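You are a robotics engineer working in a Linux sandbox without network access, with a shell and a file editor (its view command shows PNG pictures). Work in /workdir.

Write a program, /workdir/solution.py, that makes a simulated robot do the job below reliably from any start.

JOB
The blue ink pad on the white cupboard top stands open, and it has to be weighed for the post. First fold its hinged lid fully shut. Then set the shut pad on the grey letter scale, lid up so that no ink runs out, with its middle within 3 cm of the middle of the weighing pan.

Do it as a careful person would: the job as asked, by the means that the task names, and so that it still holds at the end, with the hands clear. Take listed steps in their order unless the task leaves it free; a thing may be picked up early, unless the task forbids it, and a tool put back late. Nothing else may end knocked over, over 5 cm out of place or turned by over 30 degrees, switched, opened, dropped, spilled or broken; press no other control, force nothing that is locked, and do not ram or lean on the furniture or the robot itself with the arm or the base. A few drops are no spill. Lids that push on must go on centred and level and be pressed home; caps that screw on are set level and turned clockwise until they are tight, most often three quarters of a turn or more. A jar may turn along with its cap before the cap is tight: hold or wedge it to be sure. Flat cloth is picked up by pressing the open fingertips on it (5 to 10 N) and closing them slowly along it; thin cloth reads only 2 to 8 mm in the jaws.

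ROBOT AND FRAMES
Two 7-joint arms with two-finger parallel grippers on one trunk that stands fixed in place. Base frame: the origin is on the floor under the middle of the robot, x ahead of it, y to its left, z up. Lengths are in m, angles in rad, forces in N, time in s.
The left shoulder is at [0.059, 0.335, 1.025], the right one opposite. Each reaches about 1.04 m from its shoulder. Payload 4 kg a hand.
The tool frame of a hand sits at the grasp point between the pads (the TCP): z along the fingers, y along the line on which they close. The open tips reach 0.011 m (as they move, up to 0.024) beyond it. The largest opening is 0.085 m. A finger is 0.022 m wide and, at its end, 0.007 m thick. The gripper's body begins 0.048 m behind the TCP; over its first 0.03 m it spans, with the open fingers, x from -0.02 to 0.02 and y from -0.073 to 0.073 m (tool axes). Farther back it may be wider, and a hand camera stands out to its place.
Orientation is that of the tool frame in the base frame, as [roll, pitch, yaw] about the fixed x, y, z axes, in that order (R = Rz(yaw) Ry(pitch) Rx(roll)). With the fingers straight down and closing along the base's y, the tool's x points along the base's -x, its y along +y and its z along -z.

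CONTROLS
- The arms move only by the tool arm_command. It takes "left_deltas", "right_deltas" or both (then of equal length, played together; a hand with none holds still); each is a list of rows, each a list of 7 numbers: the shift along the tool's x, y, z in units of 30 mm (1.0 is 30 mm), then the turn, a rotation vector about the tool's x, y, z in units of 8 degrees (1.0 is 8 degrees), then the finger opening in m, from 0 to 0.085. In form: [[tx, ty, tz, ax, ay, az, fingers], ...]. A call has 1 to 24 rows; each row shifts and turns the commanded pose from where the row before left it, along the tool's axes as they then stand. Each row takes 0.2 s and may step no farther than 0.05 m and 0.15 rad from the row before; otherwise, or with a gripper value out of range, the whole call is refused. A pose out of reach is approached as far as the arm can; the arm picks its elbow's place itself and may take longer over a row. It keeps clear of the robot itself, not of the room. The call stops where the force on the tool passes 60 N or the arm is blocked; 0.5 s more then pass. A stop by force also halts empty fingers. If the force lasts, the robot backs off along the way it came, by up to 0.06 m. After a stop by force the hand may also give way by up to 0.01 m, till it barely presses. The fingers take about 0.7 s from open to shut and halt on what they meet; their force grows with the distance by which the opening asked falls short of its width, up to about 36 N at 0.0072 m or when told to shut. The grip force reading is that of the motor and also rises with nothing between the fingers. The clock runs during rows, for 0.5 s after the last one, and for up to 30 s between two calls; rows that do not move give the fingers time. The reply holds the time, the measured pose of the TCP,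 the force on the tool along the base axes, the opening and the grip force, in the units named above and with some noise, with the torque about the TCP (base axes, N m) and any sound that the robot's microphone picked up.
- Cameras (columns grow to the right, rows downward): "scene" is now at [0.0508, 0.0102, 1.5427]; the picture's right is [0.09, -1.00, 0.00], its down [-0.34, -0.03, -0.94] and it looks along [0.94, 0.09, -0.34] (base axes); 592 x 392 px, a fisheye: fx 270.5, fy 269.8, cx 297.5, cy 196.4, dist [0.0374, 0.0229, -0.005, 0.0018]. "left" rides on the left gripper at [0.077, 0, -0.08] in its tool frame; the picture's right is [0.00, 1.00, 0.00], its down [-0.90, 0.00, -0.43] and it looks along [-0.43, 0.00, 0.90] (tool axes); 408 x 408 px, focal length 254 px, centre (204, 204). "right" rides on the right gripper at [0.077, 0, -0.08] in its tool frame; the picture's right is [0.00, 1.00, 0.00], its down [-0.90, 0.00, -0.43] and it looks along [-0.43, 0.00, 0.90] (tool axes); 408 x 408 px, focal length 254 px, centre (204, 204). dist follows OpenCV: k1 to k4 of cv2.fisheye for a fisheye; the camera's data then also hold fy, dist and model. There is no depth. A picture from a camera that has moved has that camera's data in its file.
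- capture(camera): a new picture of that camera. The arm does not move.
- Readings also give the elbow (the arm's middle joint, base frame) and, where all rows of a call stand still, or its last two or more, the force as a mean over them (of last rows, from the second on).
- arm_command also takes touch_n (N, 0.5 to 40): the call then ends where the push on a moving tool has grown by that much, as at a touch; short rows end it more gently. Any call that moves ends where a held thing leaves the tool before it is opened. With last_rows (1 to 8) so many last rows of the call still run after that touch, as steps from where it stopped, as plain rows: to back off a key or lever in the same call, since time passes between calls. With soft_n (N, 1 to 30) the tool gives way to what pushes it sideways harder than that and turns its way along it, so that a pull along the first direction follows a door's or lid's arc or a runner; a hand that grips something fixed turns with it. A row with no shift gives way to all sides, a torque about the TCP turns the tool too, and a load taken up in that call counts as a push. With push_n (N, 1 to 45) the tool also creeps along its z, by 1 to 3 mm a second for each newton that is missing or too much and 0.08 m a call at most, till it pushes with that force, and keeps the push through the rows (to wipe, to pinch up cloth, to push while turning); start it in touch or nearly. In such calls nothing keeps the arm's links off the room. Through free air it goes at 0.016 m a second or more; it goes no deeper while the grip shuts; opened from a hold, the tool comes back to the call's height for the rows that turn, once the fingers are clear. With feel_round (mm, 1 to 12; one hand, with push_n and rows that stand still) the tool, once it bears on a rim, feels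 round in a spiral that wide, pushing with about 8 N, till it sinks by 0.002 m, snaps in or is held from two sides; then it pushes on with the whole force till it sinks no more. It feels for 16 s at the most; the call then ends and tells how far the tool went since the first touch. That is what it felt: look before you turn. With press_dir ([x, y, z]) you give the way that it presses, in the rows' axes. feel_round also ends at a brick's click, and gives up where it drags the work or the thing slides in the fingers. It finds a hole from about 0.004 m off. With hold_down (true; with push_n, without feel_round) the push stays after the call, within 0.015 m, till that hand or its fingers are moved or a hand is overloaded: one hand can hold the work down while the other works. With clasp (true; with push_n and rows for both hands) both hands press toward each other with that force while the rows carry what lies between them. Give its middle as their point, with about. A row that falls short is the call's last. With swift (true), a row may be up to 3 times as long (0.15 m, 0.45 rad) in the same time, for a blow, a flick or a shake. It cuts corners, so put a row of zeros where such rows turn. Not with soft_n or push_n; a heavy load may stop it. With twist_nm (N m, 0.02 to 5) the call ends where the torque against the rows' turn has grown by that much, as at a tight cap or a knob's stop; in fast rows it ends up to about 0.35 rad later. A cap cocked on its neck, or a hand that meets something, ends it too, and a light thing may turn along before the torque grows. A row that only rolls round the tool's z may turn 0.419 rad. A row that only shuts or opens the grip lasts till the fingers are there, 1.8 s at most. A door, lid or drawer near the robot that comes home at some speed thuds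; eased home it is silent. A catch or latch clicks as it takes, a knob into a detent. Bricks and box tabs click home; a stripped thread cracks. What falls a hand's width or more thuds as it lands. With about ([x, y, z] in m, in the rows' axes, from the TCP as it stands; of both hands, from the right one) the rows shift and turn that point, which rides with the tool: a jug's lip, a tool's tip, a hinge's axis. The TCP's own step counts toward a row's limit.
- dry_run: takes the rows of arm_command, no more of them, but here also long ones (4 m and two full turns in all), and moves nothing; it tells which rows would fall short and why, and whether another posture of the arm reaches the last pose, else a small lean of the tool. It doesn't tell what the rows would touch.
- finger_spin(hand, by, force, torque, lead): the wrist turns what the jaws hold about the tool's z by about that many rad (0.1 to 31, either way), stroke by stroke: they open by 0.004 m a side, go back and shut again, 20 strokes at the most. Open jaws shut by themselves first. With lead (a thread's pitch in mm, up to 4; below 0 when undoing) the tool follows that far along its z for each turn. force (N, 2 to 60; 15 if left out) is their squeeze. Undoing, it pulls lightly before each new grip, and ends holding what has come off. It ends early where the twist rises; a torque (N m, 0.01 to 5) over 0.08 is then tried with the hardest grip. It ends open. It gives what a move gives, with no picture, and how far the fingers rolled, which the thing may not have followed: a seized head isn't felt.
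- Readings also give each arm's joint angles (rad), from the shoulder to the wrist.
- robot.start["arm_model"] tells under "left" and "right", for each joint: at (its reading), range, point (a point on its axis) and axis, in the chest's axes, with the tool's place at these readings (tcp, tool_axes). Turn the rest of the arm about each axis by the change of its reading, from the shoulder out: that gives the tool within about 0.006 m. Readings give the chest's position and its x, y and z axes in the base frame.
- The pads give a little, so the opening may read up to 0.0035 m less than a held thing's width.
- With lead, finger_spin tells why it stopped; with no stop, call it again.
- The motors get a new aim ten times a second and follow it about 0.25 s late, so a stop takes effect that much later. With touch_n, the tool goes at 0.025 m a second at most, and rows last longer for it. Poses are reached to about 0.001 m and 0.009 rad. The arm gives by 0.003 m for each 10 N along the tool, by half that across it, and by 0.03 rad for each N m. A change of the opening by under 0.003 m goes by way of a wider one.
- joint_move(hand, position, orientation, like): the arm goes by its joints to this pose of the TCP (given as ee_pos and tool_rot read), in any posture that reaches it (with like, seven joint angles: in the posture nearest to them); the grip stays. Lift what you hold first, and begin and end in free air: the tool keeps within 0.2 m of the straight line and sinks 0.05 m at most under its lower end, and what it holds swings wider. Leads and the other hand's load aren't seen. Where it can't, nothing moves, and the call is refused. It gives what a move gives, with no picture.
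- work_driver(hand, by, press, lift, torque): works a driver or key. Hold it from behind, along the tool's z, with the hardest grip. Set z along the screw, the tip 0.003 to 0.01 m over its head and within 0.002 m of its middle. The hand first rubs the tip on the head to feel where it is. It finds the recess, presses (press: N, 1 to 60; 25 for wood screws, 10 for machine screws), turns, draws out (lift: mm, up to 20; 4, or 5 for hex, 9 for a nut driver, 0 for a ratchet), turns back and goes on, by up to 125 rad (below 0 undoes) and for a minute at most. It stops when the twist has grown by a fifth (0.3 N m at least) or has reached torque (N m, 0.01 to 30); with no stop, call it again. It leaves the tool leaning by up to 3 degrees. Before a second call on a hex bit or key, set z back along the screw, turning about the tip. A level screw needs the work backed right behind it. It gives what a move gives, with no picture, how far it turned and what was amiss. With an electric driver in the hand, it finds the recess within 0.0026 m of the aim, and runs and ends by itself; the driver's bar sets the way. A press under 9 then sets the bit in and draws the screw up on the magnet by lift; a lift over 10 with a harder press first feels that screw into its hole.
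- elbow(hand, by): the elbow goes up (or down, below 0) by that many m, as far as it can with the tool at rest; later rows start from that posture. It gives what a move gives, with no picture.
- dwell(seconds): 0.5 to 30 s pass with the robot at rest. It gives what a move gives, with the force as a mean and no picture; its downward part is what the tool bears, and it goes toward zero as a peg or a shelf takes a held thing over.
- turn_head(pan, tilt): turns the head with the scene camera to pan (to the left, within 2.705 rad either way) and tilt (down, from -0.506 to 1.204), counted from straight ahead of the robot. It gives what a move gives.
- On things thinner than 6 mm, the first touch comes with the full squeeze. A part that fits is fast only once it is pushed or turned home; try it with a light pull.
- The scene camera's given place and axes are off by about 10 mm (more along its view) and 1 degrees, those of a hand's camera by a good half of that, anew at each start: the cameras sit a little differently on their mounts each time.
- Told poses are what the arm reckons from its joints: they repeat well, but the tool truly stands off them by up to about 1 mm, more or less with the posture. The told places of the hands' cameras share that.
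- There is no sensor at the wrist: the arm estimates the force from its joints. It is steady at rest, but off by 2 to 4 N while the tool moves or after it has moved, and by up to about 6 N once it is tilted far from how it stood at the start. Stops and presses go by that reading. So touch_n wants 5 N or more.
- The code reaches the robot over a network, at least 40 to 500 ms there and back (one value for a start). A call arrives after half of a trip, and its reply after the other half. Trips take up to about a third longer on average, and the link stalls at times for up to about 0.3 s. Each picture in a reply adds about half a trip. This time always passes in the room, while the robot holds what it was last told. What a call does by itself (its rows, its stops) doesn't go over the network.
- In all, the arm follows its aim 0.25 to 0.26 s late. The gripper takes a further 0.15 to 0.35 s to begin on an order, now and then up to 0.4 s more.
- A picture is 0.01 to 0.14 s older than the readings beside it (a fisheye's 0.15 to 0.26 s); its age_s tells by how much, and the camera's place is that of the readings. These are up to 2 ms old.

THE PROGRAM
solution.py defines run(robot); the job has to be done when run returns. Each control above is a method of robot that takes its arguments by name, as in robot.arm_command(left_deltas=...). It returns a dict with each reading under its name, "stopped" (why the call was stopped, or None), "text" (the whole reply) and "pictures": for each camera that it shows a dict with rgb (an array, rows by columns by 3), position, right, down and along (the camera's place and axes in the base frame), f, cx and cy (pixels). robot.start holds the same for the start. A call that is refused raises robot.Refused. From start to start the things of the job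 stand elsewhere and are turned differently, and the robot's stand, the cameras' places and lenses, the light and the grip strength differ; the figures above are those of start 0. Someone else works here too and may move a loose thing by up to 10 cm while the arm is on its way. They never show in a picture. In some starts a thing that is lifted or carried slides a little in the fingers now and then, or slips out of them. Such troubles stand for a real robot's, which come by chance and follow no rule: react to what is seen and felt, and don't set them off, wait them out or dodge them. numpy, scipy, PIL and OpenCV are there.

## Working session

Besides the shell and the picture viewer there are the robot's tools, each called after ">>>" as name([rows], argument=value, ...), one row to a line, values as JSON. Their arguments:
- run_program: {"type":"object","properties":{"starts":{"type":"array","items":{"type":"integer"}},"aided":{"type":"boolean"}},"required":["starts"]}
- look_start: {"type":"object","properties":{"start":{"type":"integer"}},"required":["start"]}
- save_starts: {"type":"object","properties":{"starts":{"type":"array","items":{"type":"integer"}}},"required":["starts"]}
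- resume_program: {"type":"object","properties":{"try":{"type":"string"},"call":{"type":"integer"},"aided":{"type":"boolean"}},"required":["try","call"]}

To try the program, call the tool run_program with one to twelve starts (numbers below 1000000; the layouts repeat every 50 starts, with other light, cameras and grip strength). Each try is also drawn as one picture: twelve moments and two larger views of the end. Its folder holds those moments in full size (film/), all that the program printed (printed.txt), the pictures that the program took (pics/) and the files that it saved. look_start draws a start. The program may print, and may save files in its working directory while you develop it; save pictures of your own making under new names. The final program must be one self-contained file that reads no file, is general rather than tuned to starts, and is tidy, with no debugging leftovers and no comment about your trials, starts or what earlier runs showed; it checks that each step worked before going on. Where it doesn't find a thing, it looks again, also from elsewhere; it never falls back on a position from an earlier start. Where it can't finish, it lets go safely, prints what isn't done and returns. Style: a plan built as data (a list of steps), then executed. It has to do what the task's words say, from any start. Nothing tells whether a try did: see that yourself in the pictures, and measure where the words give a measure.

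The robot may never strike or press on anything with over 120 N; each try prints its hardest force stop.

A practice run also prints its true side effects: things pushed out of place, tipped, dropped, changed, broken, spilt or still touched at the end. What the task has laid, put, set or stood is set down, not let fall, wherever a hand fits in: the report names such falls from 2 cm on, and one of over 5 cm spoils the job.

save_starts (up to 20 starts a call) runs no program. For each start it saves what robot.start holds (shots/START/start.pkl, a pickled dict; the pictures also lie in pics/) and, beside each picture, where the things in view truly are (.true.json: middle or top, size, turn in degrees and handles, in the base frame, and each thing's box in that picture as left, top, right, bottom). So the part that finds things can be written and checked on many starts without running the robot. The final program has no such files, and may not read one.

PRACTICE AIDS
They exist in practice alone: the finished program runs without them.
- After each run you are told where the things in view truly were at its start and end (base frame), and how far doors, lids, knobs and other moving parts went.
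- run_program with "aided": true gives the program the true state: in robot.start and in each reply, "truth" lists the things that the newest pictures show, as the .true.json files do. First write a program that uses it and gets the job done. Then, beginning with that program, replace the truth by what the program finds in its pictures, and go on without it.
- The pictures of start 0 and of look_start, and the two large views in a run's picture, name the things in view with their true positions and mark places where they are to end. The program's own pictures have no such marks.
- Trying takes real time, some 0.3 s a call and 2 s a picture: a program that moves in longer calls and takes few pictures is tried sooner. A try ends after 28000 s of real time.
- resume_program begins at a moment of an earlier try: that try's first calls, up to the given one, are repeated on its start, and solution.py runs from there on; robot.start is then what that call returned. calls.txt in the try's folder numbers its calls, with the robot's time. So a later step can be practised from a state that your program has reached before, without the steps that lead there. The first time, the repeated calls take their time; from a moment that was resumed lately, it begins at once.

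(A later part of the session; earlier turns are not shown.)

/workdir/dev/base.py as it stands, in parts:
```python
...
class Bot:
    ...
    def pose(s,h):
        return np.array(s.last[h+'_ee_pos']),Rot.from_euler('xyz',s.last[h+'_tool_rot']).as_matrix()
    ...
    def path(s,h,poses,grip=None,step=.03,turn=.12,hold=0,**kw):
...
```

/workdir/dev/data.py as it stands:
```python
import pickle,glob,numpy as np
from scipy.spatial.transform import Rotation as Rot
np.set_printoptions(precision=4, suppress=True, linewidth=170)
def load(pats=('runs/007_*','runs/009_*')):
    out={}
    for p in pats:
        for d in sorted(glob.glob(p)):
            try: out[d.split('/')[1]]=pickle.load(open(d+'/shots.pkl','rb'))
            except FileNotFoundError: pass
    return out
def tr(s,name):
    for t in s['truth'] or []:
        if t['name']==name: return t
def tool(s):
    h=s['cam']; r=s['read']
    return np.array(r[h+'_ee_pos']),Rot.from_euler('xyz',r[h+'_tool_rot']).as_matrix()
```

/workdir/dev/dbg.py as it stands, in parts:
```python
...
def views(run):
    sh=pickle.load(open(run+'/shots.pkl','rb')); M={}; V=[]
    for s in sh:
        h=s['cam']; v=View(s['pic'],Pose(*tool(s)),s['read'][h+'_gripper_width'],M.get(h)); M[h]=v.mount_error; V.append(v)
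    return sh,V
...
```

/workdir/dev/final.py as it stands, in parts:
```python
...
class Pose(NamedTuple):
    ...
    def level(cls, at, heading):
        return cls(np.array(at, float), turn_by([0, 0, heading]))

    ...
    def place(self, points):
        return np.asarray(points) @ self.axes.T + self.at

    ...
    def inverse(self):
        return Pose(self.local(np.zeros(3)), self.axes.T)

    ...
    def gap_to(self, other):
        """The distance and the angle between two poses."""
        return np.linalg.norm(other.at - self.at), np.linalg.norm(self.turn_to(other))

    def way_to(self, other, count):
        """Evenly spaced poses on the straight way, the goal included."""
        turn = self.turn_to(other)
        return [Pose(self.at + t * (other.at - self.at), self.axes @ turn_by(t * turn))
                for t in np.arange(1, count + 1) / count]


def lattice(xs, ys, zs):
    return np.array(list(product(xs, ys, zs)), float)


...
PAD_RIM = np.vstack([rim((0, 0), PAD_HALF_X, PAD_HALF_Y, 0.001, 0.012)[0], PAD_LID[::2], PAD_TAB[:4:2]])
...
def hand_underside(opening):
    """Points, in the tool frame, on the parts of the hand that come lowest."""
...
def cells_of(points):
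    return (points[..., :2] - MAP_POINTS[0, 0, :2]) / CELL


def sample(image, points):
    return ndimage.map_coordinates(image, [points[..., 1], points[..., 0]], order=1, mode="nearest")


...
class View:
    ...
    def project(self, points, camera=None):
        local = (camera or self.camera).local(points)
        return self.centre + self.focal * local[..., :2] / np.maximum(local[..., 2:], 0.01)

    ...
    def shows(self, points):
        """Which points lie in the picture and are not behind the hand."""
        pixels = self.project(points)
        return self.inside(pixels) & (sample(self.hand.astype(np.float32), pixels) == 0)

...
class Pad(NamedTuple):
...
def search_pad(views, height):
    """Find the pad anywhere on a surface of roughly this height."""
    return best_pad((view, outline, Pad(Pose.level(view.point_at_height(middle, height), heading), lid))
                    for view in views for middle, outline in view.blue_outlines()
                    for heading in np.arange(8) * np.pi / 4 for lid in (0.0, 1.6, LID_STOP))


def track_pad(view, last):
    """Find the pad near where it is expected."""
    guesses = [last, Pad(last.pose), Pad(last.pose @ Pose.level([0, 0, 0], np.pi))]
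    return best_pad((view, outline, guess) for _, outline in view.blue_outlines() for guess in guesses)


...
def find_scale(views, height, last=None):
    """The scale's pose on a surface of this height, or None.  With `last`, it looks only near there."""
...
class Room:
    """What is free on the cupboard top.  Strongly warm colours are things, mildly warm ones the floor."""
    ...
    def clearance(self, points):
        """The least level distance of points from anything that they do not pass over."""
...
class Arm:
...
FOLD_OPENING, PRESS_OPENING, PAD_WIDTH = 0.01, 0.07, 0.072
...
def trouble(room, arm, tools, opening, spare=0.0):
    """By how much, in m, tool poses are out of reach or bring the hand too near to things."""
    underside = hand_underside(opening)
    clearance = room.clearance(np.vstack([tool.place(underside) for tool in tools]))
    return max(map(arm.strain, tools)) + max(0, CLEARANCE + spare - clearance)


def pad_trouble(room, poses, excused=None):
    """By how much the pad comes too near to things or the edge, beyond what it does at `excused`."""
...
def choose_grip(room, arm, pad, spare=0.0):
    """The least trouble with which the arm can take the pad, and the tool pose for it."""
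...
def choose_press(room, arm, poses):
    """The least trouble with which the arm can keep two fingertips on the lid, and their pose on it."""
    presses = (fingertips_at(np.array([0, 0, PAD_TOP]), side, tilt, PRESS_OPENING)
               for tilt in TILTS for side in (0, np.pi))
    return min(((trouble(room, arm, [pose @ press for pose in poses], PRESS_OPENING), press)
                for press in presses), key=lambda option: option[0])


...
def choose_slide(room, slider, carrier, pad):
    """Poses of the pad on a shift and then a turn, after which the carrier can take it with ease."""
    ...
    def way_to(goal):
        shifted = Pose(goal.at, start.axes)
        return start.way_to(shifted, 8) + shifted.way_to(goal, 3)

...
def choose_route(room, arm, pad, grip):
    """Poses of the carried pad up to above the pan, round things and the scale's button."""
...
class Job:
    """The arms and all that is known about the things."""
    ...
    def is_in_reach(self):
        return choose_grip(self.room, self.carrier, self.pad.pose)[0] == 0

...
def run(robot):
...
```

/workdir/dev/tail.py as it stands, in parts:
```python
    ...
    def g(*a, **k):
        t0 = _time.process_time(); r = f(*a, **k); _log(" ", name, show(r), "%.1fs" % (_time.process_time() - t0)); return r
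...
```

View /workdir/pics/map.png

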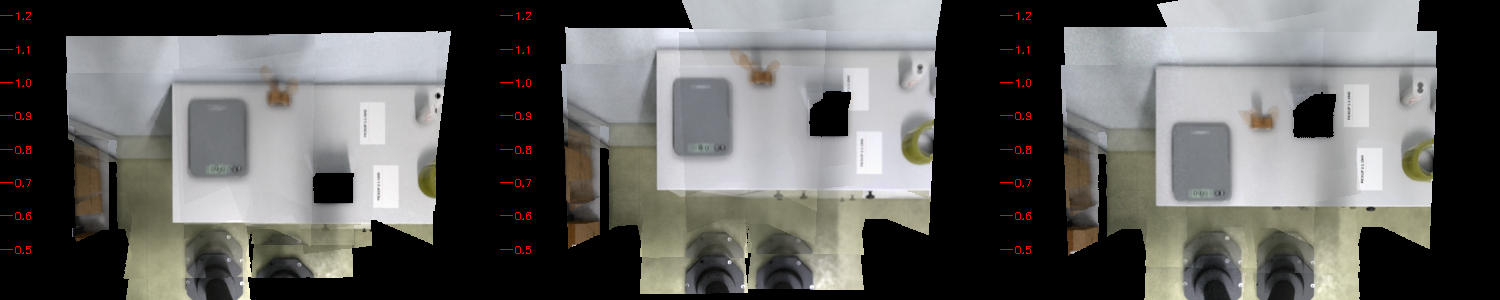

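```bash
cd /workdir; ls shots | tr '\n' ' '; ls shots/1 shots/1/pics; python3 - <<'E'
import json,glob
seen={}
for f in glob.glob('/workdir/shots/*/pics/*.true.json'):
    d=json.load(open(f)); d=d if isinstance(d,list) else d.get('things',d)
    for t in d: seen.setdefault(t['name'],t)
for k,t in seen.items(): print(k,{a:b for a,b in t.items() if a in('size','centre','yaw')})
E
```

```text
0 1 10 11 12 13 14 15 16 17 18 19 2 20 21 22 23 24 25 26 27 28 29 3 30 31 32 33 34 35 36 37 38 39 4 5 6 7 8 9 shots/1:
pics
start.pkl

shots/1/pics:
000_left.json
000_left.png
000_left.true.json
000_right.json
000_right.png
000_right.true.json
000_scene.json
000_scene.png
000_scene.true.json
ink pad lid {'centre': [0.887, -0.035, 0.848]}
ink pad {'centre': [0.842, -0.035, 0.807], 'size': [0.11, 0.072, 0.014], 'yaw': -90.0}
letter scale pan {'size': [0.146, 0.14], 'yaw': -90.0}
letter scale tare button {'centre': [0.838, 0.135, 0.819]}
pickup card {'centre': [0.69, -0.41, 0.8], 'size': [0.127, 0.076, 0.0], 'yaw': 0.0}
letter scale {'centre': [0.738, 0.129, 0.809], 'size': [0.17, 0.22, 0.018], 'yaw': -90.0}
new tape roll {'centre': [0.708, -0.56, 0.824], 'size': [0.108, 0.108, 0.048], 'yaw': 0.0}
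teaspoon {'centre': [0.798, -0.615, 0.807], 'size': [0.14, 0.029, 0.014], 'yaw': 3.0}
mug {'centre': [0.768, -0.72, 0.847], 'size': [0.116, 0.078, 0.095], 'yaw': 100.0}
red-edged seal sticker {'centre': [0.879, -0.522, 0.828], 'size': [0.023, 0.018, 0.004], 'yaw': -82.0}
full paper roll {'centre': [0.798, -0.42, 0.828], 'size': [0.041, 0.041, 0.057], 'yaw': -90.0}
top supply cupboard drawer {'centre': [0.622, -0.37, 0.63]}
rubber stamp {'centre': [0.858, -0.1, 0.839], 'size': [0.062, 0.032, 0.078], 'yaw': -90.0}
```

```bash
cd /workdir; cat > dev/e5.py <<'E'
import sys,types; sys.path.insert(0,'dev')
from dbg import *
from multiprocessing import Pool
def cards_of(V,room):
    xs=np.arange(.4,.8,.002); d=sample(room.to_floor,cells_of(np.c_[xs,0*xs-.12,0*xs])); edge=xs[np.nonzero(d<0)[0].max()]
    cx=round((edge+.11-.59)/.05)*.05+.59
    best=None
    for cy in(-.26,-.31,-.36,-.41,-.46):
        sc=[]
        for v in V[:4]:
            P=lattice(cx+np.linspace(-.05,.05,8),[cy-.03,cy+.03,cy-.046,cy+.046],[.8]); ok=v.shows(P).all()
            if ok: g=sample(v.rgb.mean(2),v.project(P)).reshape(8,4); sc.append(min(np.median(g[:,0]-g[:,2]),np.median(g[:,1]-g[:,3])))
        if sc and(best is None or np.mean(sc)>best[0]): best=(np.mean(sc),cy)
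    return cx,best[1]
def overlap(pts,c): return -np.max(np.abs(pts[:,:2]-c)-[.0635,.038],axis=1).min()
def one(run):
    sh,V=views(run); n=int(run.split('start')[1]); rng=np.random.default_rng(n)
    job=Job(types.SimpleNamespace(start=pickle.load(open('shots/%d/start.pkl'%(n%50),'rb'))))
    pad0=search_pad(V[:4],.8); pad0=track_pad(V[5],pad0); h=pad0.pose.at[2]
    scale=find_scale(V[:6],h); job.room=room=Room(V[:6],h,scale); job.height=h
    cx,cy=cards_of(V,room); cards=[(cx,cy),(cx+.19,cy+.04)]; out=[]
    while len(out)<int(sys.argv[1]):
        a=rng.uniform(0,6.283); d=rng.uniform(.05,.1)*(len(out)>0)
        p=Pose.level(pad0.pose.at+[d*np.cos(a),d*np.sin(a),0],rng.normal(0,.05)); R=p.place(PAD_RIM)
        if d and(R[:,0].min()<cx-.11 or R[:,0].max()>cx+.30 or room.clearance(R)<0 or max(overlap(R,c) for c in cards)>0): continue
        job.pad=Pad(p); r=dict(run=n,at=np.round(p.at[:2],3),d=d)
        t,press=choose_press(room,job.nearer,[p]); r['press']=t; r['slides']=0; r['card']=-1; r['way']=r['spress']=0; r['wall']=-1; r['len']=0
        r['wall']=max(r['wall'],(p@press).place(hand_underside(PRESS_OPENING))[:,0].max()-cx-.31)
        while not job.is_in_reach() and r['slides']<3:
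            arm=job.nearer; way=choose_slide(room,arm,job.carrier,job.pad.pose); r['slides']+=1; r['len']+=way[0].gap_to(way[-1])[0]
            r['way']=max(r['way'],pad_trouble(room,way,job.pad.pose)); r['spress']=max(r['spress'],choose_press(room,arm,way)[0])
            R=np.vstack([w.place(PAD_RIM) for w in way]); r['card']=max(r['card'],*[overlap(R,c) for c in cards]); r['wall']=max(r['wall'],R[:,0].max()-cx-.31)
            job.pad=Pad(way[-1])
        r['grip'],tool_=choose_grip(room,job.carrier,job.pad.pose); grip=job.pad.pose.inverse()@tool_
        c=choose_route(room,job.carrier,job.pad.pose,grip); s=Pose.level([*job.pad.pose.at[:2],c[0].at[2]],job.pad.pose.heading); way=s.way_to(c[0],10)+c[0].way_to(c[1],10)
        r['route']=pad_trouble(room,way,s)+trouble(room,job.carrier,[w@grip for w in way],PAD_WIDTH)
        r['wall']=max(r['wall'],np.vstack([w.place(PAD_RIM) for w in way])[:,0].max()-cx-.31)
        out.append(r)
    return (n,cx,cy),out
if __name__=='__main__':
    res=Pool(8).map(one,sorted(glob.glob('runs/01[234]_*')))
    print([tuple(float(round(x,2)) for x in r[0]) for r in res]); A=[x for r in res for x in r[1]]; pickle.dump(A,open('dev/e5.pkl','wb')); print(len(A))
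    for k,lim in dict(press=.003,spress=.003,way=.003,grip=0,route=.003,card=0,wall=-.005,slides=1).items():
        B=sorted([x for x in A if x[k]>lim],key=lambda x:-x[k]); print(k,len(B),[(x['run'],*map(float,x['at']),round(float(x[k]),3)) for x in B[:7]])
E
nproc; time OMP_NUM_THREADS=1 OPENBLAS_NUM_THREADS=1 python3 dev/e5.py 20
```

```text
2multiprocessing.pool.RemoteTraceback: 
"""
Traceback (most recent call last):
  File "/workdir/dev/e5.py", line 21, in one
    cx,cy=cards_of(V,room); cards=[(cx,cy),(cx+.19,cy+.04)]; out=[]
          ~~~~~~~~^^^^^^^^
  File "/workdir/dev/e5.py", line 5, in cards_of
    xs=np.arange(.4,.8,.002); d=sample(room.to_floor,cells_of(np.c_[xs,0*xs-.12,0*xs])); edge=xs[np.nonzero(d<0)[0].max()]
                                                                                                 ~~~~~~~~~~~~~~~~~~~~~~^^
ValueError: zero-size array to reduction operation maximum which has no identity
"""

The above exception was the direct cause of the following exception:

Traceback (most recent call last):
  File "/workdir/dev/e5.py", line 41, in <module>
    res=Pool(8).map(one,sorted(glob.glob('runs/01[234]_*')))
ValueError: zero-size array to reduction operation maximum which has no identity

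real	3m49.106s
user	7m15.909s
sys	0m7.514s
```

```bash
cd /workdir; cat dev/mk.sh; wc -l dev/final.py; sed -n 1,400p dev/final.py
```

```text
#!/bin/sh
# usage: mk.sh [extra tails...]
cd /workdir; cat dev/final.py "$@" > solution.py; python3 -c "import ast;ast.parse(open('solution.py').read())"; wc -l solution.py
1037 dev/final.py
"""Shut the ink pad's lid and set the shut pad on the letter scale.

The jaws span the pad only across its short side, and they have to be level to do so.  So one
hand folds the lid shut and, where need be, slides and turns the pad under its fingertips until
the left hand can take it by one end and carry it to the pan.  Everything is measured with the
hand cameras, which are first calibrated on their own fingers.  PLAN, at the end, lists the steps.

Lengths are in m, angles in rad, forces in N; poses are in the robot's base frame.
"""
from itertools import product
from typing import Callable, NamedTuple

import cv2
import numpy as np
from scipy import ndimage
from scipy.optimize import least_squares, minimize
from scipy.spatial.transform import Rotation


class Setback(Exception):
    """A step did not work out; the plan starts over with a fresh look."""


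# ---------------------------------------------------------------- geometry

def turn_by(vector):
    return Rotation.from_rotvec(vector).as_matrix()


class Pose(NamedTuple):
    at: np.ndarray
    axes: np.ndarray

    @classmethod
    def level(cls, at, heading):
        return cls(np.array(at, float), turn_by([0, 0, heading]))

    @property
    def heading(self):
        return np.arctan2(self.axes[1, 0], self.axes[0, 0])

    @property
    def slant(self):
        return np.arccos(min(1.0, self.axes[2, 2]))

    def place(self, points):
        return np.asarray(points) @ self.axes.T + self.at

    def local(self, points):
        return (np.asarray(points) - self.at) @ self.axes

    def __matmul__(self, other):
        return Pose(self.place(other.at), self.axes @ other.axes)

    def inverse(self):
        return Pose(self.local(np.zeros(3)), self.axes.T)

    def raised(self, by):
        return Pose(self.at + [0, 0, by], self.axes)

    def turn_to(self, other):
        return Rotation.from_matrix(self.axes.T @ other.axes).as_rotvec()

    def gap_to(self, other):
        """The distance and the angle between two poses."""
        return np.linalg.norm(other.at - self.at), np.linalg.norm(self.turn_to(other))

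    def way_to(self, other, count):
        """Evenly spaced poses on the straight way, the goal included."""
        turn = self.turn_to(other)
        return [Pose(self.at + t * (other.at - self.at), self.axes @ turn_by(t * turn))
                for t in np.arange(1, count + 1) / count]


def lattice(xs, ys, zs):
    return np.array(list(product(xs, ys, zs)), float)


def wrapped(angle):
    return (angle + np.pi) % (2 * np.pi) - np.pi


def rim(centre, half_x, half_y, radius, spacing):
    """Points on a level rectangle with round corners, and the outward normals there."""
    angles = np.linspace(0, 2 * np.pi, 256, endpoint=False) + np.pi / 256
    ring = np.column_stack([np.cos(angles), np.sin(angles)])
    line = np.sign(ring) * [half_x - radius, half_y - radius] + radius * ring
    line, ring = np.vstack([line, line[:1]]), np.vstack([ring, ring[:1]])
    run = np.r_[0, np.cumsum(np.linalg.norm(np.diff(line, axis=0), axis=1))]
    marks = np.linspace(0, run[-1], int(run[-1] / spacing), endpoint=False)
    points, normals = (np.column_stack([np.interp(marks, run, column) for column in table.T]
                                       + [0 * marks]) for table in (line, ring))
    return points + [*centre, 0], normals


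# ---------------------------------------------------------------- the things and the hand

# The pad's frame: origin in the middle of its underside, x from the lid's tab to the hinge.
PAD_HALF_X, PAD_HALF_Y, PAD_TOP = 0.036, 0.055, 0.016
PAD_TRAY = lattice((-0.0345, 0.035), (-0.0543, 0.0543), (0, 0.011))
PAD_LID = lattice((-0.0357, 0.0364), (-PAD_HALF_Y, PAD_HALF_Y), (0.012, PAD_TOP))
PAD_TAB = lattice((-0.0417, -0.03), (-0.014, 0.014), (0.015, PAD_TOP))
PAD_HINGE = np.array([0.037, 0, 0.0113])
LID_UPRIGHT, LID_STOP = np.radians([112, 170])
PAD_RIM = np.vstack([rim((0, 0), PAD_HALF_X, PAD_HALF_Y, 0.001, 0.012)[0], PAD_LID[::2], PAD_TAB[:4:2]])
PAD_RIM[:, 2] = PAD_TOP / 2

# The scale's frame: origin in the middle of its top, x from the display to the back.
SCALE_HALF, SCALE_HEIGHT = np.array([0.11, 0.085]), 0.018
PAN_MIDDLE, TARE_BUTTON = np.array([0.018, 0, 0]), np.array([-0.086, -0.055, 0])
# Its edges: the body and the button are darker than what is round them, the display is brighter.
SCALE_EDGES = [(rim((0, 0), *SCALE_HALF, 0.02, 0.006), 1),
               (rim((-0.086, 0), 0.0125, 0.031, 0.001, 0.0035), -1),
               (rim(TARE_BUTTON[:2], 0.009, 0.009, 0.009, 0.004), 1)]
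SCALE_POINTS = np.vstack([points for (points, _), _ in SCALE_EDGES])
SCALE_NORMALS = np.vstack([sign * normals for (_, normals), sign in SCALE_EDGES])
SCALE_DISPLAY = np.concatenate([np.full(len(points), sign < 0) for (points, _), sign in SCALE_EDGES])

OPEN, FINGER_HALF_WIDTH, FINGER_THICKNESS = 0.085, 0.011, 0.007


def tip_reach(opening):
    """How far the fingertips stand beyond the TCP; the fingers swing on links of 57 mm."""
    return np.sqrt(0.057 ** 2 - (opening / 2 - 0.005) ** 2) - 0.032


def fingertips_at(point, bearing, tilt, opening):
    """The tool pose with the fingertips' lower edges at a point and the camera on the upper side.

    The fingers point down and lean by `tilt` toward `bearing`.
    """
    axes = Rotation.from_euler("xyz", [np.pi, -tilt, bearing]).as_matrix()
    return Pose(point - axes @ [-FINGER_HALF_WIDTH, 0, tip_reach(opening)], axes)


def lower_finger_at(point, bearing, roll):
    """The tool pose with the open hand rolled onto its side (roll: 1 or -1), the lower tip at a point."""
    axes = fingertips_at(point, bearing, 1.0, OPEN).axes @ turn_by([0, 0, roll * np.pi / 2])
    return Pose(point - axes @ [0, roll * (OPEN / 2 + FINGER_THICKNESS), tip_reach(OPEN)], axes)


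def finger_edges(opening):
    """Points on edges of the wide open fingers, and directions with the brighter side to the right."""
    y = opening / 2
    edges = [((-0.011, y, 0.005), (-0.011, y, -0.024), 16),
             ((0.006, y, 0.011), (-0.006, y, 0.011), 8),
             ((0.011, y + 0.0015, -0.024), (0.011, y + 0.0015, 0.004), 16),
             ((0.011, y + 0.0065, -0.0265), (0.011, y + 0.003, -0.0265), 4),
             ((0.0095, y + 0.006, 0.0095), (0.0095, y + 0.0015, 0.0095), 4)]
    points = np.vstack([np.linspace(a, b, count) for a, b, count in edges])
    ways = np.vstack([np.tile(np.subtract(b, a), (count, 1)) for a, b, count in edges])
    return np.vstack([points, points * [1, -1, 1]]), np.vstack([ways, ways * [-1, 1, -1]])


def hand_underside(opening):
    """Points, in the tool frame, on the parts of the hand that come lowest."""
    y, z = opening / 2, tip_reach(opening)
    half = np.vstack([lattice((-0.011,), (y, y + 0.008), (z, z - 0.012, z - 0.025)),
                      lattice((0.011,), (y, y + 0.008), (z,)),
                      lattice((-0.02,), (y + 0.005, y + 0.025), (-0.03,)),
                      lattice((-0.02,), (0.01, 0.03, 0.05, 0.073), (-0.048, -0.078)),
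                      lattice((-0.04,), (0.01, 0.035), (-0.1, -0.13))])
    return np.vstack([half, half * [1, -1, 1]])


def hand_blocks(opening):
    """Convex blocks, in the tool frame, that cover what a hand camera sees of its own hand."""
    y, z = opening / 2, tip_reach(opening)
    finger = np.vstack([lattice((-0.011, 0.011), (y, y + 0.012), (z, z - 0.038)),
                        lattice((-0.02, 0.02), (0.03, 0.08), (-0.05,)),
                        lattice((0.018,), (y + 0.03,), (z - 0.035,))])
    return [finger, finger * [1, -1, 1], lattice((-0.02, 0.022), (-0.08, 0.08), (-0.048, -0.07))]


# ---------------------------------------------------------------- pictures

# Maps cover the space before the robot; their columns run along x, their rows along y.
CELL = 0.003
MAP_POINTS = np.stack(np.broadcast_arrays(*np.meshgrid(np.arange(0.35, 1.25, CELL),
                                                       np.arange(-0.75, 0.75, CELL)), 0), axis=-1)


def cells_of(points):
    return (points[..., :2] - MAP_POINTS[0, 0, :2]) / CELL


def sample(image, points):
    return ndimage.map_coordinates(image, [points[..., 1], points[..., 0]], order=1, mode="nearest")


def edge_field(grey, blur, faint):
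    """Directions of rising brightness, near unit length wherever an edge is more than faint."""
    log = np.log(grey + 0.08)
    field = np.stack([ndimage.gaussian_filter(log, blur, order=order) for order in ((0, 1), (1, 0))])
    return field / (np.hypot(*field) + faint)


def snap_to_edges(image, points, normals, reach):
    """The steepest rise near each point along its normal, and the values before and after it."""
    steps = np.arange(-reach, reach + 0.01, 0.25)
    profile = sample(image, points[:, None] + steps[:, None] * normals[:, None])
    slope = np.gradient(profile, axis=1)
    weight = np.maximum(slope - 0.5 * slope.max(1, keepdims=True), 0) + 1e-9
    return points + normals * (weight @ steps / weight.sum(1))[:, None], profile[:, 0], profile[:, -1]


def right_of(ways):
    return np.column_stack([-ways[:, 1], ways[:, 0]]) / (np.linalg.norm(ways, axis=1)[:, None] + 1e-9)


def hull(points):
    return points[cv2.convexHull(points.astype(np.float32), returnPoints=False)[:, 0]]


def grown(mask, by):
    return cv2.dilate(mask.astype(np.uint8), np.ones((2 * by + 1,) * 2, np.uint8)) > 0


def shrunk(mask, by):
    return ~grown(~mask, by)


class View:
    """A hand camera's picture, with colours relative to the white cupboard top."""

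    MOUNT_SPREAD = np.array([0.004, 0.004, 0.009, 0.007, 0.007, 0.007])

    def __init__(self, picture, tool, opening, mount_error=None):
        rgb = np.asarray(picture["rgb"], np.float32)
        grey = rgb.mean(2)
        pale = (grey >= np.percentile(grey, 60)) & (np.ptp(rgb, axis=2) < 0.3 * grey)
        white = np.median(rgb[pale], axis=0) if pale.any() else np.full(3, grey.mean() + 1)
        self.rgb = cv2.GaussianBlur(rgb / white, (0, 0), 0.8)
        self.focal, self.centre = picture["f"], np.array([picture["cx"], picture["cy"]]) - 0.5
        self.told = Pose(np.array(picture["position"]),
                         np.column_stack([picture[axis] for axis in ("right", "down", "along")]))
        self.mount_error = self.calibrate(tool, opening) if mount_error is None else mount_error
        self.camera = self.corrected(self.mount_error)
        self.hand = grown(self.cover([tool.place(block) for block in hand_blocks(opening)]), 2)
        blue = self.rgb[..., 2] > 1.45 * self.rgb[..., :2].max(2) + 0.03
        self.blue = shrunk(grown(blue, 2), 2) & ~self.hand

    def corrected(self, mount_error):
        return self.told @ Pose(mount_error[:3], turn_by(mount_error[3:]))

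    def project(self, points, camera=None):
        local = (camera or self.camera).local(points)
        return self.centre + self.focal * local[..., :2] / np.maximum(local[..., 2:], 0.01)

    def inside(self, pixels, margin=4):
        return ((pixels > margin) & (pixels < np.array(self.rgb.shape[1::-1]) - 1 - margin)).all(-1)

    def shows(self, points):
        """Which points lie in the picture and are not behind the hand."""
        pixels = self.project(points)
        return self.inside(pixels) & (sample(self.hand.astype(np.float32), pixels) == 0)

    def from_above(self, height):
        """The picture as a map of a level plane, and the cells that neither hand nor pad hides."""
        points = MAP_POINTS + [0, 0, height]
        pixels = self.project(points)
        rgb = np.stack([sample(self.rgb[..., i], pixels) for i in range(3)], axis=-1)
        return rgb, self.shows(points) & (sample(grown(self.blue, 3).astype(np.float32), pixels) == 0)

    def point_at_height(self, pixel, height):
        ray = self.camera.axes @ [*(pixel - self.centre), self.focal]
        return self.camera.at + ray * (height - self.camera.at[2]) / ray[2]

    def cover(self, blocks):
        """The pixels that convex blocks cover."""
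        mask = np.zeros(self.rgb.shape[:2], np.uint8)
        for block in blocks:
            cv2.fillConvexPoly(mask, np.round(hull(self.project(block))).astype(np.int32), 1)
        return mask > 0

    def calibrate(self, tool, opening):
        """How the camera sits off its told place, from where the open fingers show."""
        points, ways = finger_edges(opening)
        points, ahead = tool.place(points), tool.place(points + 0.01 * ways)
        normals = right_of(self.project(ahead, self.told) - self.project(points, self.told))
        bright = self.rgb.max(2)
        field = edge_field(bright, 2, 0.03)
        across, along = np.arange(-0.015, 0.0151, 0.001), np.arange(-0.03, 0.031, 0.002)
        shifts = lattice(across, across, along)
        pixels = self.project(points - (shifts @ self.told.axes.T)[:, None], self.told)
        score = sum(sample(field[i], pixels) @ normals[:, i] for i in (0, 1))
        error = np.r_[shifts[score.argmax()], 0, 0, 0]
        for reach in (4, 2.5):
            pixels = self.project(points, self.corrected(error))
            found, dark, light = snap_to_edges(bright, pixels, normals, reach)
            good = (light > 1.25 * dark) & self.inside(pixels)

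            def misfit(trial):
                offsets = ((self.project(points, self.corrected(trial)) - found) * normals).sum(1)
                return np.r_[offsets[good], 0.7 * trial / self.MOUNT_SPREAD]

            error = least_squares(misfit, error, loss="soft_l1", f_scale=0.7, x_scale=self.MOUNT_SPREAD).x
        if np.sum(np.abs(misfit(error)[:-6]) < 1.5) < 0.6 * len(points):
            raise Setback("a hand camera does not show its fingers clearly")
        return error

    def blue_outlines(self):
        """For each blue patch, largest first: its middle and the points where it borders on paler things."""
        contours = cv2.findContours(self.blue.astype(np.uint8), cv2.RETR_EXTERNAL, cv2.CHAIN_APPROX_NONE)[0]
        near_hand = grown(self.hand, 3)
        for contour in sorted(contours, key=cv2.contourArea, reverse=True):
            if cv2.contourArea(contour) < 300:
                break
            line = contour[:, 0]
            normals = right_of(np.roll(line, -3, 0) - np.roll(line, 3, 0))
            found, dark, light = snap_to_edges(self.rgb[..., 0], line, normals, 3)
            good = (light - dark > 0.15) & self.inside(line) & ~near_hand[line[:, 1], line[:, 0]]
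            if good.sum() > 50:
                yield line.mean(0), found[good][::2]


# ---------------------------------------------------------------- finding the pad

WORST_FIT = 1.2     # pixels
LEAST_SLANT = 0.07  # a pad that leans on the scale slants by twice this at least


class Pad(NamedTuple):
    pose: Pose
    lid: float = 0.0

    @property
    def lid_pose(self):
        return self.pose @ Pose(PAD_HINGE, turn_by([0, self.lid, 0]))

    def blocks(self):
        lid = [self.lid_pose.place(part - PAD_HINGE) for part in (PAD_LID, PAD_TAB)]
        return [self.pose.place(PAD_TRAY), *lid]


def outline_misfit(view, outline, pad):
    """The signed distance, in pixels, of each outline point from the pad's silhouette."""
    distances = []
    for block in pad.blocks():
        corners = hull(view.project(block))
        normals = -right_of(np.roll(corners, -1, 0) - corners)
        distances.append((outline @ normals.T - (corners * normals).sum(1)).max(1))
    return np.min(distances, 0)


def fit_pad(view, outline, guess, shut):
    """Fit the pad to an outline, either shut and at any slant, or level with its lid at any angle.

    Returns the misfit in pixels and the pad.
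    """
    def build(v):
        if shut:
            return Pad(Pose(guess.pose.at + v[:3], guess.pose.axes @ turn_by(v[3:])))
        return Pad(Pose.level(guess.pose.at + v[:3], guess.pose.heading + v[3]), guess.lid + v[4])

    spread = np.array([0.03] * 3 + [0.3] * (3 if shut else 2))
    fit = least_squares(lambda v: np.r_[outline_misfit(view, outline, build(v)), v / spread],
                        0 * spread, loss="soft_l1", x_scale=spread, max_nfev=40, ftol=1e-4)
    pad = build(fit.x)
    covered = view.cover(pad.blocks()) & ~view.hand
    if (pad.lid < -0.1 or pad.pose.slant > 0.55 or np.linalg.norm(fit.x[:3]) > 0.1
            or np.sum(view.blue & covered) <= 0.75 * covered.sum()
            or view.shows(pad.pose.place(PAD_RIM)).mean() < 0.6):
        return np.inf, pad
    misfit = np.sqrt(np.mean(np.minimum(fit.fun[:len(outline)] ** 2, 9)))
    return misfit + (0 if shut else 0.1), pad


def best_pad(trials):
    """The best fit among trials of (view, outline, guess), or None if none is good."""
    fits = [fit_pad(*trial, shut) for trial in trials for shut in {False, trial[2].lid == 0}]
    _, pad = min(fits + [(WORST_FIT, None)], key=lambda fit: fit[0])
    if pad and pad.pose.slant < LEAST_SLANT:
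        return pad._replace(pose=Pose.level(pad.pose.at, pad.pose.heading))
    return pad


def search_pad(views, height):
    """Find the pad anywhere on a surface of roughly this height."""
    return best_pad((view, outline, Pad(Pose.level(view.point_at_height(middle, height), heading), lid))
                    for view in views for middle, outline in view.blue_outlines()
                    for heading in np.arange(8) * np.pi / 4 for lid in (0.0, 1.6, LID_STOP))


def track_pad(view, last):
    """Find the pad near where it is expected."""
    guesses = [last, Pad(last.pose), Pad(last.pose @ Pose.level([0, 0, 0], np.pi))]
    return best_pad((view, outline, guess) for _, outline in view.blue_outlines() for guess in guesses)


# ---------------------------------------------------------------- finding the scale and the free room

def find_scale(views, height, last=None):
    """The scale's pose on a surface of this height, or None.  With `last`, it looks only near there."""
    field, count = 0, 0
    for view in views:
        rgb, seen = view.from_above(height + SCALE_HEIGHT)
        seen = shrunk(seen, 2)
        green = ndimage.gaussian_filter(rgb[..., 1] - rgb[..., ::2].mean(2), 0.7)
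        grey = rgb.mean(2) + 8 * np.maximum(green - 0.02, 0)
```

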